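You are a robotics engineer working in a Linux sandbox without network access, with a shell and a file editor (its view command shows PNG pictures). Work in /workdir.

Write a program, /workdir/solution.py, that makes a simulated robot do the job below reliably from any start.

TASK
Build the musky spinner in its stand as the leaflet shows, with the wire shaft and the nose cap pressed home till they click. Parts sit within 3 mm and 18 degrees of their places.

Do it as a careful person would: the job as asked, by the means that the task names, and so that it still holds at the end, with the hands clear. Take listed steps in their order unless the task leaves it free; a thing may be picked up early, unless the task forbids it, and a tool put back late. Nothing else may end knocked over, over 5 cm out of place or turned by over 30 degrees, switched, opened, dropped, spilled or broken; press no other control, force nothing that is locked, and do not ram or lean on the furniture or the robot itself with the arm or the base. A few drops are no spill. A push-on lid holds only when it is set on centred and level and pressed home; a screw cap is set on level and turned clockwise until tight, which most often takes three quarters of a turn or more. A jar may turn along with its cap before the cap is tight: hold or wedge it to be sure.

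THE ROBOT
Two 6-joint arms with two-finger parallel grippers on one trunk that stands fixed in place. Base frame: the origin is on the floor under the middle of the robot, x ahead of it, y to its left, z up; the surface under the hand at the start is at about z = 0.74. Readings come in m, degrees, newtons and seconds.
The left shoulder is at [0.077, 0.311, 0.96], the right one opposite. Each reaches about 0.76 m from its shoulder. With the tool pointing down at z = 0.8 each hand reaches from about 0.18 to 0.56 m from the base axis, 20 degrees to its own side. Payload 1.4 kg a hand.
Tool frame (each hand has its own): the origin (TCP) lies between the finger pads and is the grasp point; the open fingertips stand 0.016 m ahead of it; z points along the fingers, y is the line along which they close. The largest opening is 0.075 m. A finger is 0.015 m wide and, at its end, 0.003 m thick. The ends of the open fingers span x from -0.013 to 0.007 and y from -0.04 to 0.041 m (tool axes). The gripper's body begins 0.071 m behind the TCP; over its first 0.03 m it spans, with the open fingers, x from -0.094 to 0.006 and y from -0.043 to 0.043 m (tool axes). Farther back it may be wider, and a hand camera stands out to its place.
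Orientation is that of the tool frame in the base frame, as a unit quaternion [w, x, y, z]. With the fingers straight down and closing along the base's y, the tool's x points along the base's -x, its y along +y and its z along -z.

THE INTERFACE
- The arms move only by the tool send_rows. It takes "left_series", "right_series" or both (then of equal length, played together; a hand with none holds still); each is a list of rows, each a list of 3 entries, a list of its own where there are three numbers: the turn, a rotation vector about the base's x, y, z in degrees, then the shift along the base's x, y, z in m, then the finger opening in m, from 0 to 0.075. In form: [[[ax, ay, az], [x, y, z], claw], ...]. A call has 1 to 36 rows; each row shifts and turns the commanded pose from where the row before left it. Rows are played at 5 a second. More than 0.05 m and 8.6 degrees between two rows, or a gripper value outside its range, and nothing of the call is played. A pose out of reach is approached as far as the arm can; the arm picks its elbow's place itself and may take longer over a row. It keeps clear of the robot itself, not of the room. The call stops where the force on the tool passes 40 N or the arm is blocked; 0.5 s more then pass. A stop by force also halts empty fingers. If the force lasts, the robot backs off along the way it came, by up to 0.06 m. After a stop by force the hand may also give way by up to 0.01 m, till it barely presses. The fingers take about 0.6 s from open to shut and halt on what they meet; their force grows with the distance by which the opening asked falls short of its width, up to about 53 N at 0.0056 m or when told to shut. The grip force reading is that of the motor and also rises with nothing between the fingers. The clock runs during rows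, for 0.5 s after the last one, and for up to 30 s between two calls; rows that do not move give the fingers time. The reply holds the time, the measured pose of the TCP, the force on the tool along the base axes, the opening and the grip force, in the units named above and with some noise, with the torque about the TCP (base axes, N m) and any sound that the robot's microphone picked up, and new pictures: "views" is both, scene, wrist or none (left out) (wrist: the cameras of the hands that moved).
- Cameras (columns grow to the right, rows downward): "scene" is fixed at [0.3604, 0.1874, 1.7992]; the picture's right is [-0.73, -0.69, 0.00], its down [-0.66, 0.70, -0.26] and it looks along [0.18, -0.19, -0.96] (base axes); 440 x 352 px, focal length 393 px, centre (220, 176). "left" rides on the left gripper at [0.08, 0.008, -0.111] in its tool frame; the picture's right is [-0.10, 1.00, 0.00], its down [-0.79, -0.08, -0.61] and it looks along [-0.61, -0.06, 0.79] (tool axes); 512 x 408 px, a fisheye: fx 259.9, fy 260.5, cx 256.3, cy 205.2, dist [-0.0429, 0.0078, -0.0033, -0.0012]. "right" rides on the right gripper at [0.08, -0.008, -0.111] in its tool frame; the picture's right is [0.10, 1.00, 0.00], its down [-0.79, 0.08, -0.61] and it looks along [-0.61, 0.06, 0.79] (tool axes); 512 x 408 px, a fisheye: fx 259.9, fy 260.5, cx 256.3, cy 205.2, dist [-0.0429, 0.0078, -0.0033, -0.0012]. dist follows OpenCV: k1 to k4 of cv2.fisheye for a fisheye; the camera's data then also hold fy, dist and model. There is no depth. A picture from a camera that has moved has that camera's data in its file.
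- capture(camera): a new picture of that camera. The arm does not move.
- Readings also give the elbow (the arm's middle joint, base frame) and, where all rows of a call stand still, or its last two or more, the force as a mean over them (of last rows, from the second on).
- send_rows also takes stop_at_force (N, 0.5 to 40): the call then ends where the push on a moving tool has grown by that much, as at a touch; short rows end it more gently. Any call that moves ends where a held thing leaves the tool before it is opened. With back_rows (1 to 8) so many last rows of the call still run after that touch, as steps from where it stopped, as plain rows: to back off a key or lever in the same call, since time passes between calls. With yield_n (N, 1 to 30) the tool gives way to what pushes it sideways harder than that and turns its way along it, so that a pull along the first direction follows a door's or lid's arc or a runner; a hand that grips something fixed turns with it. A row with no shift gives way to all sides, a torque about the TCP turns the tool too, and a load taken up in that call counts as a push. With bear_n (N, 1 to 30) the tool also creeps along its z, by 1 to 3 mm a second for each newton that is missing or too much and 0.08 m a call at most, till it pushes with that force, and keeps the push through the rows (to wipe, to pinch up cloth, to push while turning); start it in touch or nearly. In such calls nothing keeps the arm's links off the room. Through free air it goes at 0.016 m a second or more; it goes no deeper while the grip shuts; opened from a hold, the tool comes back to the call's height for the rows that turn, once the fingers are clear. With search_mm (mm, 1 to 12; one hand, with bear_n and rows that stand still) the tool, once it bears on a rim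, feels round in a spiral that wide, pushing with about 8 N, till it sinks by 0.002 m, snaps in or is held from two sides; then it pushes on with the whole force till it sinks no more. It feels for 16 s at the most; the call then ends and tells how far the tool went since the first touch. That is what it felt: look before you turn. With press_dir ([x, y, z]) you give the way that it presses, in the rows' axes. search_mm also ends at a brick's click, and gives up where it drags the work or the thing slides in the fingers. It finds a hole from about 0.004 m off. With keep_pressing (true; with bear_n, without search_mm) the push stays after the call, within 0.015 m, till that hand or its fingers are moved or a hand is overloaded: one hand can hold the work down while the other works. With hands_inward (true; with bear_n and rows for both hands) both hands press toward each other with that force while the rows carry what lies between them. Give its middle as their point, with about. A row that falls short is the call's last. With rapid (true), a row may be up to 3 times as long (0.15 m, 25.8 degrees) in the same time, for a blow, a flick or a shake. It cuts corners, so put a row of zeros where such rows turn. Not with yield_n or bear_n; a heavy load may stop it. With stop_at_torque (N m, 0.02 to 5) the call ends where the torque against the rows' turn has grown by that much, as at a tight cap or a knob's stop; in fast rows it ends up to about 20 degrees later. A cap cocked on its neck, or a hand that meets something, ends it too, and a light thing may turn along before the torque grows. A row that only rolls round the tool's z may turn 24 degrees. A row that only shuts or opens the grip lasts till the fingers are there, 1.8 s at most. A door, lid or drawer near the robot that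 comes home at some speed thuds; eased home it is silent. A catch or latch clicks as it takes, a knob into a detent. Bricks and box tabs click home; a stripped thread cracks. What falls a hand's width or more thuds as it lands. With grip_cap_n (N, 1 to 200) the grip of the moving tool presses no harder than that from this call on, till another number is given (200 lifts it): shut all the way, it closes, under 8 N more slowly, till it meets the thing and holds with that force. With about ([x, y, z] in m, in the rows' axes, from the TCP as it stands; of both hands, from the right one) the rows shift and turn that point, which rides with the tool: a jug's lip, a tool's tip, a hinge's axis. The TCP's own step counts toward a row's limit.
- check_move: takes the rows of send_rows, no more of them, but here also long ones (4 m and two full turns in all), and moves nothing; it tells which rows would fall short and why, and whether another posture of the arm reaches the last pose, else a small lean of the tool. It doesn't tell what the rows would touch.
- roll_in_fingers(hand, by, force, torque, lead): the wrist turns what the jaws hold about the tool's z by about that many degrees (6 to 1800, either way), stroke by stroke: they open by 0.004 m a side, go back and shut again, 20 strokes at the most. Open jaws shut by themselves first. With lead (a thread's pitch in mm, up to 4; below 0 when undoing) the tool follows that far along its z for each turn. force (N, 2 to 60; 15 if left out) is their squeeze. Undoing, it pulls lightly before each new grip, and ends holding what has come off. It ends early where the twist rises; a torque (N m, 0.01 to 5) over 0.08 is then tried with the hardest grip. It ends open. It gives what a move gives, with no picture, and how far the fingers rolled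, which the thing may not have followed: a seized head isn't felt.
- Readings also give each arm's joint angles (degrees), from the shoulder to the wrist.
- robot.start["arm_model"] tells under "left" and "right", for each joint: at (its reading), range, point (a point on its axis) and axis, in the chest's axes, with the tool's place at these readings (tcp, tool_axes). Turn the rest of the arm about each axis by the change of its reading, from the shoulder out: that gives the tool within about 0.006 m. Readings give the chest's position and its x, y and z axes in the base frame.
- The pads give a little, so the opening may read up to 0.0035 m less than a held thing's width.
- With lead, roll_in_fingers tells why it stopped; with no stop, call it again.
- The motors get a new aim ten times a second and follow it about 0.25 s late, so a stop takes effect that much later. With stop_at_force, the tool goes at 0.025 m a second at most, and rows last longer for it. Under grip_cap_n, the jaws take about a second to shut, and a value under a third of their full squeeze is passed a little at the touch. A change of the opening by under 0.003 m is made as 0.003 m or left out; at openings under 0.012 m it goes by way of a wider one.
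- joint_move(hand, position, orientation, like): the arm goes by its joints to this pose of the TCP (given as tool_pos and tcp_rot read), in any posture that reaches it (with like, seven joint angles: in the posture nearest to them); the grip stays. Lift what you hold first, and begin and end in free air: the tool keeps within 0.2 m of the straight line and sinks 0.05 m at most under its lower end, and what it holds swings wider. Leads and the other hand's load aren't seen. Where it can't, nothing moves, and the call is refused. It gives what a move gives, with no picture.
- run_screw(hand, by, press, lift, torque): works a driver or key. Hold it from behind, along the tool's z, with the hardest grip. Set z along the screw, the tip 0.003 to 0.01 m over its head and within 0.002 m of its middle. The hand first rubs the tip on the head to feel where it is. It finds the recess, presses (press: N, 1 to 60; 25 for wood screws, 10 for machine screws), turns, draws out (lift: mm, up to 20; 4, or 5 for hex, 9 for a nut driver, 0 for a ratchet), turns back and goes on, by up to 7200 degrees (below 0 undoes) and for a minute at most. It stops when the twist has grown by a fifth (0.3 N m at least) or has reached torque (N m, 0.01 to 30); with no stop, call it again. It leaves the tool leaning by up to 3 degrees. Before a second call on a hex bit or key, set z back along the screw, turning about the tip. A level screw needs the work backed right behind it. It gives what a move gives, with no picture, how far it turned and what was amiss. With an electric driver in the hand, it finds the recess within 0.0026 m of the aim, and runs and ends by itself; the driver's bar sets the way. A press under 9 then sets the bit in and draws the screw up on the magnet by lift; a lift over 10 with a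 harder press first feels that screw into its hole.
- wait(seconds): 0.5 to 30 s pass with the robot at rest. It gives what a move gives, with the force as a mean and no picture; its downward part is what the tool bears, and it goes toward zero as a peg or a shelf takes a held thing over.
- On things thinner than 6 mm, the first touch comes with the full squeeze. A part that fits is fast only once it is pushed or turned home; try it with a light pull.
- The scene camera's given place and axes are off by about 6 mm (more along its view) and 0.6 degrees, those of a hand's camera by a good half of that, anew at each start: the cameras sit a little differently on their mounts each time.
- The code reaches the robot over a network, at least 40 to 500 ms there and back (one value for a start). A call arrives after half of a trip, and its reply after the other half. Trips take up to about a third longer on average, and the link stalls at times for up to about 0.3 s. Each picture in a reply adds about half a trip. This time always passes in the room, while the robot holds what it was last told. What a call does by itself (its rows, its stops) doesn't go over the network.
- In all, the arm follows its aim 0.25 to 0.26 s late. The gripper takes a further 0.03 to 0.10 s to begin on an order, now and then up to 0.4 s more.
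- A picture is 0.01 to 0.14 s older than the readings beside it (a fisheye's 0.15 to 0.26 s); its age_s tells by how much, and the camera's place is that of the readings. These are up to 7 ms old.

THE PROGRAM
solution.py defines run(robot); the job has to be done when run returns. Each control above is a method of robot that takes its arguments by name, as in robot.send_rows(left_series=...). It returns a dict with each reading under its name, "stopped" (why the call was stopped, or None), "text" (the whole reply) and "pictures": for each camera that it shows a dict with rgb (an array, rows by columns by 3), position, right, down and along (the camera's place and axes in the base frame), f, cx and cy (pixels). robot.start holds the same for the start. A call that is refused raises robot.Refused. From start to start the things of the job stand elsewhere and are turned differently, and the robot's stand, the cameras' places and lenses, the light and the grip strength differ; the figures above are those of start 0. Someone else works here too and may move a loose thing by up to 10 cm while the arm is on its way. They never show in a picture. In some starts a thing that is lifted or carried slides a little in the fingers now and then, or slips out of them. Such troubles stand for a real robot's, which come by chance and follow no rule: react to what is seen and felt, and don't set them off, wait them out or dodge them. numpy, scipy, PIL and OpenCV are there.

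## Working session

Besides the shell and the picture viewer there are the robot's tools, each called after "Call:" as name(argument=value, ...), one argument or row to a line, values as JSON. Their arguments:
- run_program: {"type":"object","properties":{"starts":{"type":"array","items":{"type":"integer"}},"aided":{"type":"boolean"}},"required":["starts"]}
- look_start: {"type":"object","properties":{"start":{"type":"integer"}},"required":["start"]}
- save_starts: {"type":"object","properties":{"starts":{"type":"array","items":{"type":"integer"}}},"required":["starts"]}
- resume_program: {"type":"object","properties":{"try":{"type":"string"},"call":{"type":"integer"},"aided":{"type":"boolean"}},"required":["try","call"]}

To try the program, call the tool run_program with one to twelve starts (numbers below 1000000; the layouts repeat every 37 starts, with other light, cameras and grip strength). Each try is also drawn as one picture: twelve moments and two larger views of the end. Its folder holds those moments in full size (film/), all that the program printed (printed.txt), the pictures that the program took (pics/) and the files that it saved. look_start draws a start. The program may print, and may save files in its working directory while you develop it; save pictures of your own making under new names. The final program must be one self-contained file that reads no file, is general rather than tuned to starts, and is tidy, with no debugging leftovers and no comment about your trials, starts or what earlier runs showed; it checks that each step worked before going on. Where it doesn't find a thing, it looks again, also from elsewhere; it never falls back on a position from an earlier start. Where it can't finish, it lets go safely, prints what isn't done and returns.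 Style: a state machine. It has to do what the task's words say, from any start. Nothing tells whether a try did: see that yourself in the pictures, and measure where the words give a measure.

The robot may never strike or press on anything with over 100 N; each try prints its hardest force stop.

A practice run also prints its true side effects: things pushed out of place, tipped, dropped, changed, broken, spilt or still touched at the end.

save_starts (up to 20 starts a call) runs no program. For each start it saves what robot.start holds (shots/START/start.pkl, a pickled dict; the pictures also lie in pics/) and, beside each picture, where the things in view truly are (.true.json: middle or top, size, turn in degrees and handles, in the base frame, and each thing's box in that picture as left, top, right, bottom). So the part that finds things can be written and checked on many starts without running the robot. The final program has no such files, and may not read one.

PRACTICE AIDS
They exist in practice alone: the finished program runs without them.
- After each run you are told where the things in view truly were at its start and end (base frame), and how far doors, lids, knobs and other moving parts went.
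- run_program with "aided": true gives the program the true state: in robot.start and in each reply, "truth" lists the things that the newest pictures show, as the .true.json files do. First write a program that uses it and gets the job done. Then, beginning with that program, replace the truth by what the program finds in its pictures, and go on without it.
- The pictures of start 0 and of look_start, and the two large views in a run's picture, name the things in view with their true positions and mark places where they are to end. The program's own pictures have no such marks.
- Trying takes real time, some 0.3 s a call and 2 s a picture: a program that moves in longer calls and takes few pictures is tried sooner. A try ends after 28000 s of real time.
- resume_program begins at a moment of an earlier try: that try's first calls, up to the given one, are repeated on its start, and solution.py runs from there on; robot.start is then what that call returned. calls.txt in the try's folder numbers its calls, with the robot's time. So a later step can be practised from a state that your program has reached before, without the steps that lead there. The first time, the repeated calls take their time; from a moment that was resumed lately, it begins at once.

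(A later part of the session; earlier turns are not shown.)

```bash
cd /workdir && cat src/e_bench.py
```

```text
# ---------------------------------------------------------------- what is where

def coloured(view, colour):
    """Which pixels have that colour; None for the greys, which only their outlines tell from the ground."""
    r, g, b = cv2.split(view.image + 6)
    tests = {'red': lambda: (r > 2 * g) & (r > 1.8 * b) & (g < 1.45 * b) & (r > 40),
             'green': lambda: (g > 1.3 * r) & (g > 1.5 * b) & (g > 35),
             'purple': lambda: (b > 1.5 * g) & (r > 1.15 * g) & (b > 35),
             'orange': lambda: (r > 1.55 * g) & (g > 1.45 * b) & (r > 40),
             'brass': lambda: (r > 1.05 * g) & (r < 1.55 * g) & (g > 1.7 * b) & (r > 40)}
    return tests[colour]() if colour in tests else None


def colour_spots(view):
    """Directions, in the camera's frame, of the red, green and purple spots of a picture."""
    spots = {}
    for colour in ('red', 'green', 'purple'):
        _, _, stats, centres = cv2.connectedComponentsWithStats(coloured(view, colour).astype(np.uint8))
        spots[colour] = np.vstack([view.directions(centres[1:][stats[1:, 4] >= 8]), [0, 0, -1]])
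    return spots


def spot_misses(view, camera):
    """For each coloured part of the kit: how far the nearest spot of its colour is from where it should show."""
    misses = []
    for design in (GREEN, FIRST_RED, SECOND_RED, BULLET, SHAFT):
        away = view.spots[design.pieces[0].colour] - unit(apply(inverse(camera), design.seat + UP * design.height / 2))
        misses.append(away[np.argmin((away * away).sum(1))])
    return np.array(misses)


def resting(design, place, tilt, yaw):
    """The pose of a part that rests with its middle over a place."""
    R = yawed(yaw) @ rot([tilt * DEG, 0, 0])
    X = np.vstack([piece.points for piece in design.pieces]) @ R.T
    middle = (X.max(0) + X.min(0)) / 2 * [1, 1, 0]
    return pose(np.append(place[:2], float(ground(place)) - X[:, 2].min()) - middle, R)


def middle_of(body):
    return apply(body.T, np.mean([piece.points.mean(0) for piece in body.pieces if piece.kind == 'solid'], 0))


def skin_of(pieces, T):
    return apply(T, np.vstack([piece.skin for piece in pieces]))


class Bench:
    """The two hands and all that they know of the things on the table."""

    def __init__(self, robot):
        self.robot = robot
        self.hands = [Hand(robot, 'left'), Hand(robot, 'right')]
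        self.things = {d: Body(d.pieces, pose(d.seat)) for d in LEAFLET if d.seat is not None}
        self.pegs = Body(PEGS, pose())
        self.missing = {STAND, SKIRT, LARGE_SPOON, SMALL_SPOON}
        self.views = []

    def other(self, hand):
        return self.hands[hand is self.hands[0]]

    def scenery(self, *without):
        """The known things as bodies that stay where they are in a fit."""
        return [self.pegs] + [Body(b.pieces, b.T) for d, b in self.things.items() if d not in without]

    def obstacles(self, *without):
        return np.vstack([skin_of(b.pieces, b.T) for b in self.scenery(*without)])

    def room(self, hand, opening=None, without=(), alone=False, careful=False, extra=()):
        """careful: keep above all loose things, as some of them have not been found yet."""
        points = np.vstack([self.obstacles(*without), *extra])
        if not alone:
            other = self.other(hand)
            points = np.vstack([points, other.cloud()])
            if other.held:
                points = np.vstack([points, skin_of(other.held.pieces, other.T @ other.held.T)])
        cargo = skin_of(hand.held.pieces, hand.held.T) if hand.held else None
        return Room(hand, points, hand.opening if opening is None else opening, cargo, 0.065 if careful else -1.0)

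    def travel(self, hand, goal, speed=0.035, without=(), **options):
        """Takes a hand to joint angles by a clear way, parking the other one if that is in the way."""
        hand.drift = pose()
        for attempt in range(2):
            room = self.room(hand, max(hand.opening, hand.claw), without, careful=bool(self.missing))
            way = room.route(goal) if room.of_arm(goal) > 2 * MM else None
            if way:
                return hand.follow(way, speed, **options)
            if attempt == 0:
                self.park(self.other(hand))
        raise Trouble(f'no clear way for the {hand.name} hand')

    def park(self, hand):
        goal, hand.drift = np.radians([-12, -5, 100, 50, 90, 0]), pose()
        if np.abs(hand.q - goal).max() > 5 * DEG:
            way = self.room(hand, max(hand.opening, hand.claw)).route(goal)
            if way is None:
                raise Trouble(f'no clear way to park the {hand.name} hand')
            hand.follow(way, 0.04)

    # -- finding the board and the errors of the arms

    def first_look(self):
        """Pictures from poses that are high and near enough to be safe before anything is known."""
        def go(hand, x, y, z, heading, pitch, roll, **options):
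            s = hand.side
            q = hand.chain.solve(pose([x, 0.05 + s * y, z], tool_axes(s * heading * DEG, pitch * DEG, s * roll * DEG)))
            return hand.follow([q], 0.04, hold=2, **options)

        for hand in self.hands:
            for pitch in (65, 78, 50):
                go(hand, 0.37, 0.3 - 0.05 * hand.side, 1.05, 0, pitch, 0)
                if hand.find_mount():
                    break
            else:
                raise Trouble(f'the {hand.name} camera does not show the fingers clearly')
        for hand in self.hands:
            for spot in ((.34, .26, .93, -40, 28, 18), (.29, .2, 1.0, -15, 3, 0), (.37, .07, .93, -12, 22, -22),
                         (.28, .03, .95, -40, 10, 0), (.35, .16, .99, 15, 12, 22), (.36, .22, .92, -5, 15, -20)):
                self.views.append(hand.view(go(hand, *spot, picture=True)))
            go(hand, 0.27, 0.38, 1.02, 0, 20, 0)

    def find_board(self):
        """Places the board, and with it both arms, by the kit's coloured parts."""
        for view in self.views:
            view.spots = colour_spots(view)

        def support(shift):
            misses = np.vstack([spot_misses(v, shifted(v.T, -shift)) for v in self.views])
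            return np.exp(-0.5 * (misses ** 2).sum(1) / 0.07 ** 2).sum()

        origin = max(grid(0.24, 0.03) + [0.48, 0.05, 0.749], key=support)
        for hand in self.hands:
            hand.origin = origin
            views = [v for v in self.views if v.hand is hand]

            def misses(errors):
                return np.vstack([spot_misses(v, hand.tool_at(v.q, v.play, errors) @ hand.mount) for v in views])

            for width in (0.09, 0.05, 0.025, 0.012):
                weight = 3 / width / (1 + (misses(hand.errors) ** 2).sum(1, keepdims=True) / width ** 2)
                hand.calibrate(lambda errors: (misses(errors) * weight).ravel(), 2)
            if (np.linalg.norm(misses(hand.errors), axis=1) < 0.015).sum() < 2 * len(views):
                raise Trouble('the kit is not in sight')

    def register(self, view, shift=0.7 * MM, turn=0.15 * DEG, reaches=(3, 2, 1.5), loose=(), without=()):
        """Corrects a view's pose by the known things in it; loose bodies are fitted along with it."""
        view.tool = view.hand.tool_at(view.q, view.play)
        view.T = view.tool @ view.hand.mount
        view.own[0].T = view.tool
        view.loosen([shift] * 3 + [turn] * 3)
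        known = self.scenery(*without) + [Body(board_edges(view.p), pose(), weight=0.3)]
        fit([view], known + list(loose), reaches)
        view.own[0].T = view.T @ inverse(view.hand.mount)
        view.matched = sum(b.seen[0, 1] for b in known[:-1])
        view.covariance = view.basis @ np.linalg.inv(view.information) @ view.basis.T
        view.loosen([0] * 6)
        return view

    def refine_arms(self, reaches):
        """Fits the arms' errors to the outlines of the kit in all pictures so far."""
        for hand in self.hands:
            views = [self.register(v, 4 * MM, 1 * DEG, reaches) for v in self.views if v.hand is hand]
            views = [v for v in views if v.matched > 40]
            if len(views) < 4:
                raise Trouble('the kit does not show clearly')
            floor = np.diag([0.4 * MM] * 3 + [0.07 * DEG] * 3) ** 2
            roots = [np.linalg.cholesky(np.linalg.inv(4 * v.covariance + floor)).T for v in views]
            hand.calibrate(lambda errors: np.concatenate([
                root @ difference(hand.tool_at(v.q, v.play, errors) @ hand.mount, v.T)
                for v, root in zip(views, roots)]))
        for view in self.views:
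            self.register(view)

    # -- looking

    def vantage(self, point, hands, seen_from=(), distances=(0.2, 0.26, 0.34), elevations=(50, 35, 65), dip=20,
                without=(), extra=()):
        """A hand and its joint angles for a clear view of a point, from a side not yet used.

        dip: how far under the camera's axis the point is to show. extra: more points to keep clear of."""
        options = []
        for hand, turn, (i, distance), (j, elevation) in itertools.product(
                hands, range(-90, 91, 15), enumerate(distances), enumerate(elevations)):
            heading = hand.bearing(point) + turn * DEG
            sight = yawed(heading) @ [math.cos(elevation * DEG), 0, -math.sin(elevation * DEG)]
            apart = [angle_between(sight, s) / DEG for s in seen_from]
            sameness = max([0] + [max(60 - a, 2 * (a - 75)) for a in apart])
            reach = np.linalg.norm((point - hand.shoulder)[:2])
            options.append((abs(turn) / 60 + 0.6 * i + 0.3 * j + sameness / 12 + 4 * reach, len(options),
                            hand, heading, sight, distance, elevation))
        rooms = {hand: self.room(hand, alone=True, careful=bool(self.missing), extra=extra) for hand in hands}
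        solids = self.obstacles(*without) - point
        for _, _, hand, heading, sight, distance, elevation in sorted(options):
            along = -solids @ sight
            if ((along > 0.02) & (np.linalg.norm(solids + along[:, None] * sight, axis=1) < 0.008)).sum() > 3:
                continue
            R = tool_axes(heading, (53 + dip - elevation) * DEG)
            q = hand.solve(pose(point - distance * sight - R @ hand.mount[:3, 3], R))
            if q is not None and rooms[hand].of_arm(q) > 0.015:
                return hand, q
        return None

    def look_at(self, point, hands, count=1, **options):
        """Registered views of a point from different sides."""
        views = []
        for _ in range(count):
            choice = self.vantage(point, hands, [unit(point - v.p) for v in views], **options)
            if choice:
                hand, q = choice
                views.append(self.register(hand.view(self.travel(hand, q, picture=True)),
                                           without=options.get('without', ())))
        return views

    def scan(self):
        """Views of the whole board from near by."""
        views = []
        for hand in self.hands:
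            self.park(self.other(hand))
            for x, y, count in ((-0.09, 0.19, 1), (0.09, 0.22, 2), (0.11, 0.03, 2), (-0.07, 0.03, 1)):
                views += self.look_at(np.array([x, y * hand.side, 0.01]), [hand], count, distances=(0.24, 0.3, 0.38))
        return views

    # -- finding a part

    def evidence(self, design, view):
        """Per pixel: how much it looks like the part, and whether it shows anything but known things."""
        like = coloured(view, design.colour)
        free = np.ones(view.image.shape[:2], np.uint8)
        for body in self.scenery(design) + view.own:
            for piece in body.pieces:
                o = Outline(view, body, piece, 5.0)
                if len(o.X):
                    corners = np.round(o.polygon).astype(np.int32)
                    cv2.polylines(free, [corners], False, 0, 8)
                    if piece.kind == 'solid':
                        cv2.fillPoly(free, [corners], 0)
        if like is None:
            smooth = cv2.GaussianBlur(view.image, (0, 0), 0.6)
            slope = np.linalg.norm(np.dstack([cv2.Sobel(smooth, -1, i, 1 - i, scale=0.25) for i in (0, 1)]), axis=2)
            like = np.clip(slope / (view.grain + 0.035 * smooth.mean(2)) - 0.8, 0, 1)
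            for corners in (np.column_stack([RIM * MM, [z] * 4]) for z in (0, TABLE)):
                cv2.polylines(free, [view.trace(corners)], True, 0, 6)
            cv2.polylines(free, [view.trace(LABEL)], True, 0, 6)
            cv2.fillPoly(free, [view.trace(LABEL)], 0)
            free *= cv2.fillPoly(np.zeros_like(free), [view.trace(FIELD)], 1)
        return np.dstack([like * free, free]).astype(np.float32)

    def likely_places(self, design, views, count):
        """Places where the views agree that there is something like the part."""
        step = 3 * MM
        X = np.stack(np.meshgrid(np.arange(-0.18, 0.23, step), np.arange(-0.3, 0.295, step), [0.0], indexing='ij'),
                     -1)[:, :, 0]
        size = np.ptp(np.vstack([p.points for p in design.pieces if p.colour == design.colour]), axis=0)
        heights = [0.03, 0.05] if design is STAND else np.array([0.3, 0.7]) * size.min()
        total = np.zeros(X.shape[:2] + (len(heights), 2))
        for view in views:
            image = self.evidence(design, view)
            for k, height in enumerate(heights):
                X[..., 2] = ground(X) + height
                uv = view.project(X)
                nearness = np.minimum(1, 0.25 / np.linalg.norm(X - view.p, axis=2)) ** 2
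                total[:, :, k] += view.sample(uv, image) * (view.inside(uv, 8) * nearness)[..., None]
        score = ((total[..., 0] / (total[..., 1] + 0.1 * len(views))) ** 2).sum(2)
        score = cv2.GaussianBlur(score, (0, 0), size.max() / 5 / step)
        places = []
        for _ in range(count):
            places.append(X.reshape(-1, 3)[score.argmax()].copy())
            score[np.linalg.norm((X - places[-1])[..., :2], axis=2) < 0.03] = -1
        return places

    def loosened(self, design, T, shift=3 * MM, turn=6 * DEG):
        """A body for a part at about T, free in the ways in which it can differ from that."""
        if not design.bladed and T[2, 2] > 0.99:
            return Body(design.pieces, T, [shift, shift, shift / 4, turn / 6, turn / 6, 0])
        return Body(design.pieces, T, [shift] * 3 + [turn, turn, turn * design.bladed], T[:3, :3])

    def best_views(self, views, point, count):
        """The views that show a point best, from different sides."""
        def worth(view):
            o = view.project(point)
            hidden = any(line.covers(o[None])[0] for line in view.own_outlines())
            return (view.inside(o, 12) and not hidden) / np.linalg.norm(point - view.p)

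        worths, chosen = {v: worth(v) for v in views}, []
        while len(chosen) < count and worths and max(worths.values()) > 0:
            chosen.append(max(worths, key=worths.get))
            for v in worths:
                worths[v] *= min(1, angle_between(point - v.p, point - chosen[-1].p) / (40 * DEG))
            del worths[chosen[-1]]
        return chosen

    def identify(self, design, views, place):
        """The part's best fit round a place, and how well it matches."""
        views = self.best_views(views, place, 4)
        others = [Body([p for p in b.pieces if np.linalg.norm(apply(b.T, p.points.mean(0)) - place) < 0.15],
                       b.T, weight=0) for b in self.scenery(design)]
        offsets, guesses = grid(0.024, 0.002), []
        for tilt in design.rests:
            yaws = range(0, 360, 12) if tilt else range(0, 180, 12) if design.bladed else [0]
            for yaw in yaws:
                T = resting(design, place, tilt, yaw * DEG)
                score = sweep(views[:3], Body(design.pieces, T), offsets, others)
                guesses.append((score.max(), shifted(T, offsets[score.argmax()])))
        best = (0.0, None)
        for _, T in sorted(guesses, key=lambda g: -g[0])[:3]:
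            body = self.loosened(design, T, 4 * MM, 8 * DEG)
            fit(views, [body] + others, (5, 4, 3))
            fit([copy.copy(v).loosen([0.5 * MM] * 3 + [0.1 * DEG] * 3) for v in views], [body] + others, (3, 2, 1.5))
            if match(body) > best[0]:
                best = (match(body), body)
        return best

    def search(self, design, views):
        """The part's best fit anywhere on or beside the board, and how well it matches."""
        best = (0.0, None)
        for place in self.likely_places(design, views, 5):
            best = max(best, self.identify(design, views, place), key=lambda found: found[0])
            if best[0] > 0.65:
                break
        return best

    def measure(self, design):
        """Places a loose part exactly, by two close views."""
        T = self.things[design].T
        point = middle_of(self.things[design])
        views = self.look_at(point, self.hands, 2, distances=(0.17, 0.21, 0.26, 0.34), without=[design])
        body = self.loosened(design, T, 2 * MM, 5 * DEG)
        others = [Body(b.pieces, b.T, weight=0) for b in self.scenery(design)]
        fit(views, [body] + others, (5, 3))
        fit([v.loosen([0.4 * MM] * 3 + [0.08 * DEG] * 3) for v in views], [body] + others, (3, 2, 1.5))
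        if match(body) < 0.5:
            raise Trouble(f'the {design.name} is not where it was')
        self.things[design] = Body(design.pieces, body.T)
```

```bash
cd /workdir && cat src/f_plan.py src/g_job.py dev/hook.py
```

```text
# ---------------------------------------------------------------- how to hold a part

STANDOFF, LIFT, EASE = 30 * MM, 36 * MM, 4 * MM


def pinch(design, azimuth, lean, flipped=False):
    """The tool's pose in the part's frame, with the pads on the part's axis."""
    R = tool_axes(azimuth, lean, math.pi * flipped)
    return pose(UP * design.pinch_height - R @ PAD, R)


def backed(T, distance):
    return shifted(T, -distance * T[:3, 2])


class Grasp:
    """A way for one hand to take a part. held is the part's pose in the tool's frame."""

    def __init__(self, hand, design, T, part, cost):
        self.hand, self.T, self.held, self.cost = hand, T, inverse(T) @ part, cost
        self.opening = design.width + 13 * MM
        self.lean = angle_between(self.held[:3, 2], [0, 0, -1])


class Planner:
    """Chooses grasps, and poses at the stand, that the arms can reach without touching anything."""

    def __init__(self, bench):
        self.bench = bench

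    def grasps(self, design, part, leans, flips=(False,), suits=lambda grasp: 0.0, hands=None):
        """Clear grasps of a part at that pose, the best first. suits gives a further cost, or None."""
        options = []
        for hand, azimuth, (rank, lean), flip in itertools.product(
                hands or self.bench.hands, range(0, 360, 10), enumerate(leans), flips):
            T = part @ pinch(design, azimuth * DEG, lean * DEG, flip)
            if T[2, 2] > -0.42 or abs(T[2, 1]) > 0.4:
                continue
            tips = apply(T, [(x, y, 0.0137) for x in (-0.0045, 0.007) for y in (-0.014, 0.014)])
            sunk = (ground(tips) + 2 * MM - tips[:, 2]).max() / -T[2, 2]
            T = backed(T, max(sunk, 0))
            q = hand.solve(T) if sunk < 3 * MM else None
            if q is not None:
                cost = hand.chain.strain(q) + 0.25 * rank + 3 * abs(T[2, 1]) + q[1] ** 2 * 0.5
                options.append((cost, len(options), Grasp(hand, design, T, part, cost), q))
        itself = [skin_of(design.pieces, part)]
        rooms = {hand: self.bench.room(hand, design.width + 13 * MM, [design], alone=True, extra=itself)
                 for hand in self.bench.hands}
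        ready = []
        for cost, index, grasp, q in sorted(options):
            while ready and ready[0][0] < cost:
                yield heapq.heappop(ready)[2]
            room, hand = rooms[grasp.hand], grasp.hand
            gap = min(room.of_tool(backed(grasp.T, s), EASE) for s in (0, 0.008, 0.018))
            if gap < 4.5 * MM:
                continue
            grasp.q = hand.solve(backed(grasp.T, STANDOFF), q)
            if grasp.q is None or hand.solve(shifted(grasp.T, LIFT * UP), q) is None:
                continue
            further = suits(grasp) if room.of_arm(grasp.q) > 8 * MM and room.of_arm(q, EASE) > 4 * MM else None
            if further is not None:
                grasp.cost = cost + further + max(0, 9 - gap / MM) * 0.3
                heapq.heappush(ready, (grasp.cost, index, grasp))
        while ready:
            yield heapq.heappop(ready)[2]

    def turn_at(self, hand, held, place, heights, yaws):
        """The best of these turns for a held part that goes down over a place, and its cost; or None."""
        best = None
        for yaw, extra in yaws:
            poses = [pose(place + UP * z, yawed(yaw)) @ inverse(held) for z in heights]
            swerve = abs(wrap(yaw_of(poses[0][:3, 2]) - hand.bearing(place)))
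            if swerve < 80 * DEG and (best is None or extra + swerve ** 2 < best[1]):
                postures = [hand.solve(T) for T in poses]
                if all(q is not None for q in postures):
                    cost = extra + swerve ** 2 + max(hand.chain.strain(q) for q in postures)
                    if best is None or cost < best[1]:
                        best = (yaw, cost)
        return best


# ---------------------------------------------------------------- the job

TANG = 18.5 * MM
TIP = STAND.height + WIRE_LENGTH
LEANS = {SHAFT: (58, 62, 55), SKIRT: (57, 50, 42), BULLET: (57, 50, 42, 34), FIRST_RED: (50, 42, 34)}


def seat_height(design):
    """The height of a part's foot over the stand's foot, once it is built in."""
    if design is NOSE:
        return TIP - 13 * MM
    return STAND.height + sum(d.height for d in LEAFLET[:LEAFLET.index(design)])


def entry_height(design):
    """The height of a part's foot when it begins to enter."""
    return STAND.height + TANG if design is SHAFT else TIP


class Job:
    """The state machine. Each state does one step, checks it and returns the next state."""

    def __init__(self, robot):
        self.bench = Bench(robot)
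        self.planner = Planner(self.bench)
        self.built = []
        self.part = self.hand = self.grasp = None
        self.troubles = 0

    def run(self):
        state = self.survey
        while state:
            state = self.advance(state)

    def advance(self, state):
        return state()

    # -- the stand and what is on it

    @property
    def stand(self):
        return self.bench.things[STAND]

    def column(self, height, shift, turn):
        """The stand and all that is built on it as one body, with its origin on the axis at that height."""
        T = self.stand.T @ pose(UP * height)
        pieces = [piece.placed(inverse(T) @ self.bench.things[d].T) for d in [STAND] + self.built for piece in d.pieces]
        return Body(pieces, T, [shift, shift, 1 * MM, turn, turn, 0])

    def yaws(self, design):
        """The turns about the wire that suit a part, each with a cost."""
        if design is LARGE_SPOON:
            return [((side + off) * DEG, abs(off) / 30) for side in (90, -90) for off in (0, -6, 6, -12, 12)]
        if design is SMALL_SPOON:
            along = yaw_of(self.bench.things[LARGE_SPOON].T[:3, 0])
            return [(along, 0), (along + math.pi, 0)]
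        return [(a * DEG, 0) for a in range(0, 360, 10)]

    def turn_at_stand(self, design, hand, held):
        heights = [entry_height(design) + 0.02, self.release_height(design, held)]
        return self.planner.turn_at(hand, held, self.stand.p, heights, self.yaws(design))

    def release_height(self, design, held):
        """How far down a part can be carried before the wire's tip comes near the palm."""
        seat = seat_height(design) + (0 if design in (SHAFT, NOSE) else 2.5 * MM)
        along = np.arange(0, TIP - seat, 2 * MM)
        near = PALM.distance(apply(held, along[:, None] * UP)) < 6 * MM
        return TIP - along[near.argmax()] if near.any() and design is not SHAFT else seat

    # -- states

    def survey(self):
        bench = self.bench
        bench.first_look()
        bench.find_board()
        bench.refine_arms((6, 4, 3, 2, 1.5))
        bench.refine_arms((3, 2, 1.5))
        bench.views += bench.scan()
        bench.refine_arms((3, 2, 1.5))
        return self.find

    def find(self):
        bench = self.bench
        for design in [d for d in [STAND] + LEAFLET if d in bench.missing]:
            quality, body = bench.search(design, bench.views)
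            bench.things[design] = Body(design.pieces, body.T)
        bench.missing = set()
        bench.views = []
        bench.things[STAND] = Body(STAND.pieces, pose(self.stand.p * [1, 1, 0]))
        return self.choose

    def choose(self):
        if len(self.built) == len(LEAFLET):
            return self.finish
        self.part = design = LEAFLET[len(self.built)]
        if design.seat is None:
            self.bench.measure(design)
        part = self.bench.things[design].T
        leans = LEANS.get(design, (42, 50, 34, 58)) if part[2, 2] > 0.7 else (90, 80, 100, 70, 110)

        def suits(grasp):
            turn = self.turn_at_stand(design, grasp.hand, grasp.held)
            return turn and turn[1]

        self.grasp = next(self.planner.grasps(design, part, leans, suits=suits), None)
        if self.grasp is None:
            raise Trouble(f'no way to take the {design.name}')
        self.hand = self.grasp.hand
        return self.fetch

    def fetch(self):
        bench, hand, design, grasp = self.bench, self.hand, self.part, self.grasp
        hand.claw = grasp.opening
        view = hand.view(bench.travel(hand, grasp.q, picture=True))
        part = bench.loosened(design, bench.things[design].T, 0.7 * MM, 1.5 * DEG)
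        bench.register(view, 1 * MM, 0.2 * DEG, (6, 4, 3, 2, 1.5), [part], [design])
        if match(part) < 0.5:
            raise Trouble(f'the {design.name} is not where it was')
        hand.drift = view.T @ inverse(hand.T @ hand.mount)
        goal = part.T @ inverse(grasp.held)
        hand.settle(backed(goal, 14 * MM), within=1.2 * MM, tries=2)
        hand.settle(goal, within=0.6 * MM)
        held = inverse(hand.T) @ part.T
        hand.grip(0, 20)
        if abs(hand.opening - design.width) > 5 * MM:
            raise Trouble(f'the {design.name} is not between the fingers')
        held[1, 3] -= apply(held, UP * design.pinch_height)[1]
        hand.held = Body(design.pieces, held)
        del bench.things[design]
        start = hand.T
        hand.glide(shifted(start, 10 * MM * UP), 0.002)
        view = hand.view(hand.glide(shifted(start, LIFT * UP), 0.004, picture=True))
        self.refit_held(view)
        return self.offer

    def held_body(self, scale=1.0):
        """The held part, free to have slid between the pads and turned about them."""
        hand, pad = self.hand, UP * self.part.pinch_height
        spread = np.array([1 * MM, 0.3 * MM, 1 * MM, 1 * DEG, 2 * DEG, 1 * DEG]) * scale
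        return Body([p.placed(pose(-pad)) for p in self.part.pieces], hand.T @ hand.held.T @ pose(pad), spread,
                    hand.T[:3, :3])

    def note_held(self, body):
        self.hand.held.T = inverse(self.hand.T) @ body.T @ pose(-UP * self.part.pinch_height)

    def refit_held(self, view):
        part = self.held_body()
        fit([view], [part], (5, 3, 2, 1.5))
        if match(part) < 0.5:
            raise Trouble(f'the {self.part.name} does not show in the fingers')
        self.note_held(part)

    def tool_for(self, height):
        """The tool's pose that puts the held part on the stand's axis with its foot at that height."""
        return self.stand.T @ pose(UP * height, yawed(self.yaw)) @ inverse(self.hand.held.T)

    def offer(self):
        """One hand brings the part over the stand while the other goes to watch it from the side."""
        bench, hand, design = self.bench, self.hand, self.part
        watcher, entry = bench.other(hand), entry_height(design)
        turn = self.turn_at_stand(design, hand, hand.held.T)
        if turn is None:
            raise Trouble(f'the {design.name} cannot be brought to the stand')
        self.yaw = turn[0]
        above = hand.solve(self.tool_for(entry + 0.02))
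        below = hand.solve(self.tool_for(self.release_height(design, hand.held.T)))
        swept = [hand.cloud(q) for q in np.linspace(above, below, 4)]
        top = self.stand.p + UP * (STAND.height if design is SHAFT else TIP)
        sight = unit((top - apply(hand.tool_at(above), hand.mount[:3, 3])) * [1, 1, 0])
        watcher.claw = 0.075
        choice = bench.vantage(top, [watcher], [sight], (0.21, 0.24, 0.28), (20, 30) if design is SHAFT else (5, 15, -5),
                               10 if design is SHAFT else -4, extra=swept)
        if choice is None:
            raise Trouble('no place to watch from')
        bench.travel(watcher, choice[1])
        bench.travel(hand, above, 0.025, hold=2)
        return self.align

    def observe(self, reaches):
        """Fits the held part and the column to both cameras' pictures; the holder's frame is the firm one."""
        hand, watcher = self.hand, self.bench.other(self.hand)
        mine, theirs = hand.view(), watcher.view()
        theirs.loosen([1.2 * MM] * 3 + [0.2 * DEG] * 3)
        fingers, mine.own = Body(gripper(hand.opening), hand.T), []
        part = self.held_body()
        column = self.column(STAND.height if self.part is SHAFT else TIP, 2 * MM, 0.3 * DEG)
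        fit([mine, theirs], [fingers, part, column], reaches)
        if min(match(part, 0), match(column, 0), match(column, 1)) < 0.3:
            raise Trouble('the part and the stand do not show together')
        self.note_held(part)
        correction = column.prior @ inverse(column.T)
        watcher.drift = correction @ theirs.T @ inverse(theirs.prior) @ watcher.drift
        hand.drift = correction @ hand.drift

    def offset(self):
        """The held part's foot in the stand's frame, and its tilt there."""
        T = inverse(self.stand.T) @ self.hand.T @ self.hand.held.T
        lead = apply(T, -UP * TANG * (self.part is SHAFT))
        return math.hypot(*lead[:2]), T[2, 3], angle_between(T[:3, 2], UP)

    def align(self):
        hand, entry = self.hand, entry_height(self.part)
        for attempt in range(8):
            self.observe((7, 5, 3, 2, 1.5) if attempt == 0 else (3, 2, 1.5))
            aside, height, tilt = self.offset()
            if aside < (0.5 + 0.04 * attempt) * MM and tilt < 1.5 * DEG and height < entry + 5.5 * MM:
                return self.thread
            lead = apply(hand.held.T, -UP * TANG * (self.part is SHAFT))
            if height > entry + 12 * MM:
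                hand.glide(self.tool_for(entry + 9 * MM), 0.003)
            hand.settle(self.tool_for(entry + 4 * MM), lead, 0.4 * MM)
        raise Trouble(f'the {self.part.name} does not line up')

    def thread(self):
        hand, entry = self.hand, entry_height(self.part)
        hand.clicked = False
        hand.glide(self.tool_for(entry - 6 * MM), 0.0015, hold=1)
        self.observe((3, 2, 1.5))
        aside, height, _ = self.offset()
        if height > entry - 3 * MM or aside > 2 * MM:
            raise Trouble(f'the {self.part.name} has not gone on')
        return self.lower

    def lower(self):
        hand, design = self.hand, self.part
        end = self.release_height(design, hand.held.T)
        height = self.offset()[1]
        for stage in np.linspace(height, end, math.ceil(max(height - end, 1e-4) / 0.025) + 1)[1:]:
            hand.glide(self.tool_for(stage), 0.003)
        return self.press if design in (SHAFT, NOSE) else self.release

    def press(self):
        hand = self.hand
        hand.grip(0)
        aim, q = hand.aim, hand.q
        push = hand.give(-UP, apply(hand.T, PAD))
        for force in range(3, 31, 3):
            if hand.clicked:
                break
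            hand.play_rows(np.linspace(hand.aim, aim + force * push, 4)[1:], hold=1)
        hand.play_rows(np.linspace(hand.aim, aim, 10)[1:], hold=1)
        if not hand.clicked:
            raise Trouble(f'the {self.part.name} has not clicked')
        return self.release

    def release(self):
        bench, hand, design = self.bench, self.hand, self.part
        hand.grip(design.width + 14 * MM)
        hand.held = None
        bench.things[design] = Body(design.pieces, self.stand.T @ pose(UP * seat_height(design), yawed(self.yaw)))
        self.built.append(design)
        away = -unit(hand.T[:3, 2] * [1, 1, 0]) + 0.3 * UP
        hand.glide(shifted(hand.T, 0.04 * away), 0.005)
        return self.check

    def check(self):
        bench, design = self.bench, self.part
        views = [hand.view() for hand in bench.hands]
        self.built.pop()
        part = Body(design.pieces, bench.things[design].T,
                    [1 * MM, 1 * MM, 3 * MM, 1 * DEG, 1 * DEG, 6 * DEG * design.bladed])
        column = self.column(STAND.height, 1 * MM, 0.2 * DEG)
        for view in views:
            view.loosen([0.7 * MM] * 3 + [0.15 * DEG] * 3)
        fit(views, [part, column], (5, 3, 2, 1.5))
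        self.built.append(design)
        self.last = inverse(column.T @ pose(-UP * STAND.height)) @ part.T
        bench.things[design].T[:3, :3] = yawed(yaw_of(part.T[:3, 0]))
        return self.choose

    def finish(self):
        for hand in self.bench.hands:
            self.bench.park(hand)
        return None


def run(robot):
    Job(robot).run()


# ======================= development hooks (not part of the final program)
import pickle, time, os, sys, traceback, glob, io
np.set_printoptions(precision=2, suppress=True, linewidth=170)
U6 = np.array([1e3, 1e3, 1e3, 57.3, 57.3, 57.3])
_LOG = open('log.txt', 'w') if os.path.basename(os.getcwd())[:3].isdigit() else sys.stdout
def LOG(*a): print(*a, file=_LOG, flush=True)
class Recorder:
    def __init__(s, robot, n=0):
        s._r = robot; s.start = robot.start; s.Refused = robot.Refused; s.n = n; s.t = robot.start['time']
        s.f = open('rec.pkl', 'wb'); s._put('start', {}, robot.start)
    def _put(s, name, kw, r):
        r2 = dict(r); r2['n'] = s.n; r2['pictures'] = {c: {**p, 'rgb': cv2.imencode('.png', p['rgb'])[1]} for c, p in (r.get('pictures') or {}).items()}
        pickle.dump((name, kw, r2), s.f); s.f.flush(); s.t = r.get('time', s.t); s.last = r
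    def __getattr__(s, name):
        f = getattr(s._r, name)
        def call(**kw):
            r = f(**kw); s.n += 1; s._put(name, kw, r)
            for l in r.get('text', '').split('\n'):
                if not l.startswith(('time', 'left', 'right', 'chest', 'taken', 'stops so far')) and l.strip() and 'picture' not in l: LOG('   [%d] TEXT' % s.n, l[:200])
            return r
        return call
_G = globals()
_NAMED = {id(v): k for k, v in list(_G.items()) if isinstance(v, (Design, type)) and getattr(v, '__module__', None) == Design.__module__ or k in ('PEGS',)}
for _d in [STAND] + LEAFLET: _NAMED[id(_d.pieces)] = 'P:' + _NAMED[id(_d)]
class _Pick(pickle.Pickler):
    def persistent_id(s, o):
        if isinstance(o, Recorder) or type(o).__name__ == 'Replay': return 'robot'
        return _NAMED.get(id(o))
def save_job(job, state, path):
    views, job.bench.views = job.bench.views, []
    with open(path, 'wb') as f: _Pick(f).dump((job, state))
    job.bench.views = views
def load_job(path, robot):
    class U(pickle.Unpickler):
        def persistent_load(s, k): return robot if k == 'robot' else _G[k[2:]].pieces if k.startswith('P:') else _G[k]
    return U(open(path, 'rb')).load()
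def draw(view,bodies,centre=None,half=50,s=4,gain=1.6,reach=1.5):
    c=view.centre if centre is None else (view.project(centre) if len(centre)==3 else np.array(centre))
    hx,hy=(half,half) if np.isscalar(half) else half
    x0,y0=int(c[0]-hx),int(c[1]-hy)
    M=np.array([[s,0,-(x0-.5)*s-.5],[0,s,-(y0-.5)*s-.5]],float)
    im=cv2.warpAffine((np.clip(view.image*gain/255,0,1)**.8*255).astype(np.uint8),M,(int(2*hx*s),int(2*hy*s)),flags=cv2.INTER_CUBIC)
    if bodies is not None:
      for o in outlines(view,bodies):
        off,cl=find_edges(view,o,reach)
        for u,d,k in zip(o.uv[o.usable],off,cl):
            p=(M@np.r_[u,1]*16).astype(int);cv2.circle(im,tuple(map(int,p)),14 if s>2 else 9,(0,255,0) if k>.4 and abs(d)<.7 else (255,0,0) if k>.4 else (0,120,255),-1,cv2.LINE_AA,4)
    return np.ascontiguousarray(im[::-1,::-1])
_fit = fit; LAST = []; REC = [None]; STATE = ['']
def fit(views, bodies, *a):
    _fit(views, bodies, *a); LAST[:] = [views, bodies]
def snap(tag, centre, half=50, s=3):
    try:
        views, bodies = LAST; os.makedirs('fits', exist_ok=True)
        if views: cv2.imwrite('fits/%03d_%s.png' % (REC[0].n, tag), np.hstack([draw(v, bodies, centre, half, s) for v in views])[..., ::-1])
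    except Exception as e: LOG('snap failed', repr(e))
def wrap_method(cls, name, after):
    if not hasattr(cls, name): return
    f = getattr(cls, name)
    def g(self, *a, **k):
        try: return f(self, *a, **k)
        finally:
            try: after(self, *a, **k)
            except Exception as e: LOG('hook', name, 'failed', repr(e))
    setattr(cls, name, g)
def loose(): return [b for b in LAST[1] if len(b.x)]
def ms(b): return '/'.join('%.2f(%d)' % (match(b, i), b.seen[i, 0]) for i in range(len(b.seen)))
def _observe(j, *a):
    part, col = loose()[:2]; T = inverse(j.stand.T) @ j.hand.T @ j.hand.held.T
    LOG('   [%d] observe foot' % REC[0].n, T[:3, 3] * 1e3, 'tilt', T[:2, 2] * 57.3, 'part', ms(part), difference(part.T, part.prior) * U6, 'col', ms(col), difference(col.T, col.prior) * U6)
    snap('observe', col.p, (45, 60))
wrap_method(Job, 'observe', _observe)
def _held(j, *a): b = loose()[0]; LOG('   [%d] held' % REC[0].n, ms(b), difference(b.T, b.prior) * U6, 'opening %.1f' % (j.hand.opening * 1e3)); snap('held', b.p, 60)
wrap_method(Job, 'refit_held', _held)
def _check(j):
    b = loose()[0]; LOG('   [%d] check' % REC[0].n, ms(b), difference(b.T, b.prior) * U6, 'in column', j.last[:3, 3] * 1e3, 'yaw %.0f' % (yaw_of(b.T[:3, 0]) / DEG)); snap('check', b.p, 60)
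wrap_method(Job, 'check', _check)
def _measure(b, design, *a): x = loose()[0]; LOG('   [%d] measure' % REC[0].n, design.name, ms(x), x.p * 1e3, difference(x.T, x.prior) * U6); snap('measure', middle_of(x), 55)
wrap_method(Bench, 'measure', _measure)
def _register(b, view, *a, **k):
    if STATE[0] in ('fetch',) and loose():
        x = loose()[0]; LOG('   [%d] register' % REC[0].n, int(view.matched), difference(view.T, view.tool @ view.hand.mount) * U6, 'part', ms(x), difference(x.T, x.prior) * U6); snap('pick', middle_of(x), 70)
wrap_method(Bench, 'register', _register)
def _glide(h, T, *a, **k):
    if VERBOSE: LOG('      [%d] glide miss' % REC[0].n, (apply(h.T, PAD) - apply(T, PAD)) * 1e3, np.degrees(difference(h.T, T)[3:]), 'F', h.force, 'fr', np.degrees(h.friction))
wrap_method(Hand, 'glide', _glide)
def _rows(h, *a, **k):
    if STATE[0] == 'press': LOG('      [%d] press' % REC[0].n, apply(h.T, PAD) * 1e3, 'F', h.force, 'lag', np.degrees(h.aim - h.q), 'op %.1f' % (h.opening * 1e3))
wrap_method(Hand, 'play_rows', _rows)
_advance = Job.advance
def advance(job, state):
    R = REC[0]; STATE[0] = state.__name__; g = getattr(job, 'grasp', None)
    LOG('[%d] t=%.0f cpu=%.0f %s %s' % (R.n, R.t, time.process_time(), state.__name__, job.part.name if job.part else ''),
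        '%s lean %.0f cost %.1f q %s' % (g.hand.name, g.lean / DEG, g.cost, np.degrees(g.q).round()) if state.__name__ == 'fetch' else '')
    if isinstance(R, Recorder): os.makedirs('states', exist_ok=True); save_job(job, state.__name__, 'states/%03d_%s.pkl' % (R.n, state.__name__))
    if STOP and STOP(job, state): return None
    return _advance(job, state)
Job.advance = advance
RESUME = None; STOP = None; VERBOSE = True
def run(robot):
    R = REC[0] = Recorder(robot)
    try:
        if RESUME:
            path = sorted(glob.glob('/workdir/runs/%s*/states/%03d_%s*.pkl' % RESUME))[0]; R.n = RESUME[1]
            job, name = load_job(path, R); state = getattr(job, name)
            while state: state = job.advance(state)
        else: Job(R).run()
    except Exception: LOG(traceback.format_exc()); print(traceback.format_exc()[-300:])
```

```bash
cd /workdir && cut -c1-200 runs/014_start0/log.txt | head -120; cat dev/g7.py; cat dev/rec.py
```

```text
[0] t=0 cpu=1 survey  
[32] t=120 cpu=13 find  
[32] t=120 cpu=21 choose  
[32] t=120 cpu=22 fetch wire shaft left lean 58 cost 1.1 q [ 10.  41. 112. -33.  92.   0.]
   [33] register 228 [-0.55  0.45  1.06  0.06 -0.05 -0.18] part 0.99(78) [-0.15 -0.25 -0.06  0.02 -0.    0.  ]
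      [34] glide miss [ 1.34  0.39 -0.43] [ 0.17  0.17 -0.03] F [-2.5  0.1 -0.2] fr [0.17 0.32 0.32 0.32 0.26 0.26]
      [35] glide miss [-1.29 -0.19 -1.43] [-0.11 -0.06  0.02] F [ 3.2 -0.2 -1.5] fr [0.16 0.33 0.3  0.3  0.26 0.25]
      [36] glide miss [0.43 0.22 1.69] [ 0.01 -0.33 -0.27] F [-1.8 -0.4  2. ] fr [0.16 0.33 0.3  0.3  0.26 0.25]
      [37] glide miss [0.49 0.88 0.87] [0.1  0.12 0.28] F [ 0.   0.1 -0.9] fr [0.17 0.34 0.28 0.28 0.24 0.24]
      [38] glide miss [-1.69 -1.39 -1.37] [-0.14  0.24  0.02] F [2.7 0.6 0.5] fr [0.15 0.34 0.27 0.28 0.25 0.24]
      [39] glide miss [ 0.3  -0.79  0.79] [ 0.03  0.04 -0.15] F [-1.3  0.4 -0.3] fr [0.16 0.34 0.25 0.28 0.24 0.23]
      [40] glide miss [-0.22  2.03 -0.84] [ 0.02 -0.14  0.17] F [ 1.4 -0.8  1.7] fr [0.14 0.33 0.23 0.27 0.24 0.23]
      [41] glide miss [-1.1  -0.36 -0.54] [ 0.08  0.16 -0.03] F [-1.   0.2 -0.5] fr [0.13 0.32 0.25 0.25 0.24 0.23]
      [43] glide miss [-0.51  0.23 -2.96] [0.   0.29 0.13] F [-0.4  0.8 -1.6] fr [0.13 0.34 0.25 0.25 0.24 0.23]
      [44] glide miss [-0.28 -0.74  0.34] [ 0.06  0.25 -0.14] F [ 3.9 -0.6 -2.1] fr [0.13 0.34 0.25 0.25 0.24 0.23]
   [44] held 0.77(95) [-0.13 -0.03 -0.31  0.21 -0.4   0.  ] opening 14.7
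[44] t=156 cpu=22 offer wire shaft 
[46] t=164 cpu=23 align wire shaft 
   [48] observe foot [ -0.05  -0.12 102.74] tilt [-0.35  0.55] part 0.76(95)/0.78(23) [-0.1   0.11 -0.01 -0.1  -0.03 -0.  ] col 0.71(144)/0.96(138) [0.8  0.08 0.38 0.15 0.27 0.  ]
      [49] glide miss [ 0.19 -0.47 -3.46] [0.17 0.05 0.27] F [-2.6  2.4  1. ] fr [0.11 0.32 0.25 0.23 0.22 0.24]
      [50] glide miss [ 0.01 -0.9  -1.03] [-0.04 -0.06 -0.33] F [-0.5 -0.1 -2. ] fr [0.11 0.31 0.25 0.22 0.21 0.23]
      [51] glide miss [-0.46  1.77 -1.9 ] [0.05 0.49 0.47] F [ 1.3 -1.3 -3.2] fr [0.11 0.31 0.24 0.2  0.19 0.21]
      [52] glide miss [ 1.21 -1.9   3.08] [-0.25 -0.41 -0.11] F [-0.7  1.6 -3.4] fr [0.1  0.3  0.23 0.19 0.19 0.2 ]
      [53] glide miss [-0.92  2.72 -3.84] [0.5  0.52 0.13] F [-4.   1.9  2.1] fr [0.09 0.28 0.21 0.17 0.19 0.2 ]
      [54] glide miss [ 1.55 -0.63  1.95] [-0.36 -0.1   0.22] F [-0.8  0.   1.4] fr [0.09 0.27 0.19 0.17 0.19 0.19]
      [55] glide miss [-0.29 -0.88  0.5 ] [-0.05 -0.32 -0.2 ] F [ 3.1 -1.6 -0.1] fr [0.09 0.28 0.17 0.17 0.19 0.17]
   [57] observe foot [-0.74  0.75 85.65] tilt [-0.65  0.16] part 0.80(95)/0.67(21) [ 0.11 -0.08 -0.05 -0.01 -0.04 -0.  ] col 0.66(159)/0.97(134) [ 0.5  -1.68 -0.7   0.09  0.29  0.  ]
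      [58] glide miss [-0.53 -0.22  0.66] [-0.05 -0.08 -0.15] F [ 1.7 -0.1  0.8] fr [0.09 0.29 0.19 0.18 0.19 0.18]
      [59] glide miss [0.24 0.6  0.06] [-0.04  0.07  0.05] F [-1.8  0.2 -0.8] fr [0.09 0.3  0.19 0.17 0.21 0.18]
      [60] glide miss [0.78 0.26 0.38] [-0.02  0.02  0.13] F [ 1.2 -0.8 -1.1] fr [0.09 0.3  0.19 0.19 0.21 0.18]
      [61] glide miss [ 0.19 -0.02 -0.55] [-0.12 -0.01  0.11] F [ 0.1 -1.   0. ] fr [0.1  0.3  0.18 0.17 0.21 0.18]
   [63] observe foot [ 0.27 -0.42 83.85] tilt [-0.27  0.41] part 0.77(95)/0.89(21) [ 0.12 -0.14  0.07 -0.21 -0.15  0.01] col 0.69(159)/0.97(134) [0.03 0.24 0.18 0.09 0.11 0.  ]
      [64] glide miss [-0.75 -0.53  0.64] [ 0.08 -0.23 -0.1 ] F [ 0.5 -0.2 -2.6] fr [0.1  0.28 0.2  0.19 0.21 0.16]
      [65] glide miss [-1.08 -0.92 -0.02] [-0.02  0.2  -0.01] F [0.6 0.3 1.4] fr [0.11 0.28 0.19 0.17 0.22 0.14]
      [66] glide miss [-0.36  0.26 -0.55] [ 0.17  0.13 -0.09] F [-0.3  0.4  0.2] fr [0.11 0.28 0.2  0.19 0.21 0.13]
      [67] glide miss [1.49 0.44 1.32] [-0.33 -0.2   0.33] F [ 0.1 -0.3 -2.3] fr [0.11 0.28 0.19 0.17 0.2  0.13]
      [68] glide miss [0.48 0.01 0.04] [-0.21  0.03 -0.05] F [ 0.5 -0.7  2.7] fr [0.13 0.28 0.19 0.19 0.18 0.14]
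      [69] glide miss [-0.44  0.9  -0.98] [0.34 0.2  0.03] F [-1.8  0.7 -0.9] fr [0.13 0.28 0.19 0.17 0.17 0.14]
   [71] observe foot [-1.3  -0.37 83.58] tilt [ 0.52 -0.55] part 0.78(95)/0.40(21) [-0.02 -0.03 -0.04  0.13  0.26 -0.  ] col 0.69(156)/0.96(134) [ 0.79  1.29 -0.1  -0.08 -0.07  0.  ]
      [72] glide miss [ 1.18 -1.61  1.97] [-0.26 -0.09 -0.17] F [ 1.1 -1.3 -0.9] fr [0.13 0.28 0.21 0.19 0.15 0.14]
      [73] glide miss [ 0.03 -0.13 -0.03] [ 0.09 -0.11 -0.04] F [-1.5  0.9 -0.3] fr [0.12 0.28 0.21 0.18 0.14 0.14]
   [75] observe foot [ 0.94 -0.12 84.57] tilt [-0.33 -0.07] part 0.77(95)/0.62(21) [ 0.11 -0.09 -0.   -0.11 -0.14  0.  ] col 0.35(162)/0.97(134) [-0.8  -0.15 -0.1  -0.08  0.08  0.  ]
      [76] glide miss [ 0.37 -0.05 -0.32] [-0.03 -0.09  0.09] F [ 0.6 -1.5 -1.7] fr [0.12 0.29 0.21 0.2  0.16 0.13]
      [77] glide miss [-0.66  0.05 -0.78] [ 0.07  0.14 -0.12] F [-2.4  1.3  0.8] fr [0.12 0.29 0.21 0.19 0.15 0.13]
      [78] glide miss [ 1.15 -0.43  2.4 ] [-0.11 -0.48 -0.02] F [-1.7  0.1 -1.1] fr [0.12 0.27 0.21 0.17 0.14 0.13]
      [79] glide miss [-0.83  0.53 -1.79] [ 0.18  0.21 -0.04] F [ 0.6 -0.2  1. ] fr [0.12 0.26 0.21 0.16 0.14 0.14]
      [80] glide miss [-0.19 -0.28 -0.19] [ 0.02 -0.01 -0.17] F [-0.6  0.9 -2.1] fr [0.12 0.26 0.21 0.16 0.14 0.14]
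   [82] observe foot [ 0.33 -0.57 83.68] tilt [ 0.13 -0.07] part 0.74(95)/0.85(21) [-0.02  0.03  0.02  0.03  0.04  0.01] col 0.64(158)/0.96(134) [-0.52  0.32  0.65 -0.02 -0.1   0.  ]
[82] t=202 cpu=24 thread wire shaft 
      [83] glide miss [-0.4   0.46 -1.25] [ 0.25  0.23 -0.06] F [-2.7  1.4  0.9] fr [0.13 0.25 0.22 0.18 0.14 0.14]
   [85] observe foot [-0.91  1.02 73.48] tilt [-0.08  0.09] part 0.83(81)/0.63(16) [ 0.17 -0.18  0.01 -0.3  -0.25  0.  ] col 0.63(174)/0.96(134) [ 0.68 -0.74 -0.23  0.04  0.06  0.  ]
[85] t=205 cpu=24 lower wire shaft 
      [86] glide miss [-0.49 -1.11  1.08] [-0.04 -0.26 -0.1 ] F [0.4 0.2 0.9] fr [0.11 0.27 0.21 0.16 0.13 0.14]
[86] t=208 cpu=24 press wire shaft 
      [87] press [-88.22 -43.51  72.44] F [0.8 0.6 1.1] lag [ 0.12  0.31  0.04  0.16  0.23 -0.02] op 14.5
      [88] press [-88.05 -43.57  71.37] F [-0.1  0.7  2.9] lag [ 0.16  1.07  0.68  1.36  0.3  -0.04] op 14.5
      [89] press [-88.11 -43.45  70.63] F [-0.2  0.7  4.8] lag [ 0.14  1.83  0.73  3.75  0.38 -0.02] op 14.5
      [90] press [-88.3  -43.31  69.8 ] F [-1.5  1.4  7.4] lag [0.28 2.7  1.34 4.8  0.55 0.06] op 14.5
      [91] press [-88.7  -43.    68.82] F [-3.5  2.4 10. ] lag [0.16 3.47 1.42 7.02 0.61 0.01] op 14.5
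      [92] press [-88.93 -42.66  67.85] F [-4.4  2.3 13.8] lag [ 0.13  4.29  1.86  8.44  0.61 -0.16] op 14.5
      [93] press [-88.93 -42.59  66.54] F [-5.6  4.6 17.8] lag [ 0.13  4.96  2.26 10.19  0.68 -0.15] op 14.5
      [94] press [-90.02 -42.81  64.84] F [-6.5  5.4 19.3] lag [-0.    5.65  2.49 12.08  0.69 -0.14] op 14.5
   [95] TEXT heard: snap
      [95] press [-90.55 -42.61  63.48] F [-6.8  4.2 20.6] lag [-0.01  6.34  2.72 14.07  0.78 -0.3 ] op 14.5
      [96] press [-91.19 -42.33  61.5 ] F [-5.6  3.6 21.8] lag [ 0.06  7.    3.16 15.55  0.94 -0.29] op 14.5
   [97] TEXT stopped in row 4 (left hand): the arm was blocked; the commanded pose is now the measured one
      [97] press [-87.94 -44.7   69.54] F [-1.6  1.7  3.2] lag [0. 0. 0. 0. 0. 0.] op 14.5
Traceback (most recent call last):
  File "solution.py", line 1746, in run
    else: Job(R).run()
          ~~~~~~~~~~^^
  File "solution.py", line 1392, in run
    state = self.advance(state)
  File "solution.py", line 1736, in advance
    return _advance(job, state)
  File "solution.py", line 1395, in advance
    return state()
  File "solution.py", line 1599, in press
    hand.play_rows(np.linspace(hand.aim, aim + force * push, 4)[1:], hold=1)
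    ~~~~~~~~~~~~~~^^^^^^^^^^^^^^^^^^^^^^^^^^^^^^^^^^^^^^^^^^^^^^^^^^^^^^^^^^
  File "solution.py", line 1700, in g
    try: return f(self, *a, **k)
                ~^^^^^^^^^^^^^^^
  File "solution.py", line 754, in play_rows
    raise Trouble(reply['stopped'])
<run_path>.Trouble: stopped in row 4 (left hand): the arm was blocked; the commanded pose is now the measured one

from rec import *
def joint_log(run,name):
    L=records(run);H=Hand.__new__(Hand);H.name=name;H.chain=Chain(1 if name=='left' else -1);H.q=None;H.play=np.zeros(6);H.read(L[0][2]);aim=H.q.copy();T=H.chain.forward(aim);out=[]
    for nm,kw,r in L[1:]:
        if name+'_series' not in kw: continue
        aims=[]
        for a,d,c in kw[name+'_series']:
            T=pose(T[:3,3]+np.round(d,4),rot(np.radians(a))@T[:3,:3]);aim=H.chain.solve(T,aim,slack=.3);aims.append(aim)
        q0=H.q;H.read(r);out.append((r['n'],np.array(aims),q0,H.q))
        if r['stopped']: aim=H.q;T=H.chain.forward(aim)
    return out
if __name__=='__main__':
  np.set_printoptions(precision=2,formatter={'float':lambda x:'%5.2f'%x})
  O=joint_log(sys.argv[1],sys.argv[2]);last=None
  for n,aims,q0,q in O:
    if last is not None and int(sys.argv[3])<=n<=int(sys.argv[4]): print(n,len(aims),'daim',np.degrees(aims[-1]-last),'dq',np.degrees(q-q0),'lag',np.degrees(aims[-1]-q))
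    last=aims[-1]
from lib import *
import glob
def records(run):
    d=glob.glob(f'/workdir/runs/{run}*')[0];f=open(d+'/rec.pkl','rb');out=[]
    while True:
        try: out.append(pickle.load(f))
        except EOFError: return out
def decode(r):
    r=dict(r);r['pictures']={c:{**p,'rgb':cv2.imdecode(p['rgb'],1)} for c,p in r['pictures'].items()};return r
class Replay:
    class Refused(Exception): pass
    def __init__(s,run): s.L=records(run);s.start=decode(s.L[0][2]);s.n=0
    def __getattr__(s,name):
        def call(**kw):
            s.n+=1;assert s.L[s.n][0]==name,(s.n,name,s.L[s.n][0]);return decode(s.L[s.n][2])
        return call
```

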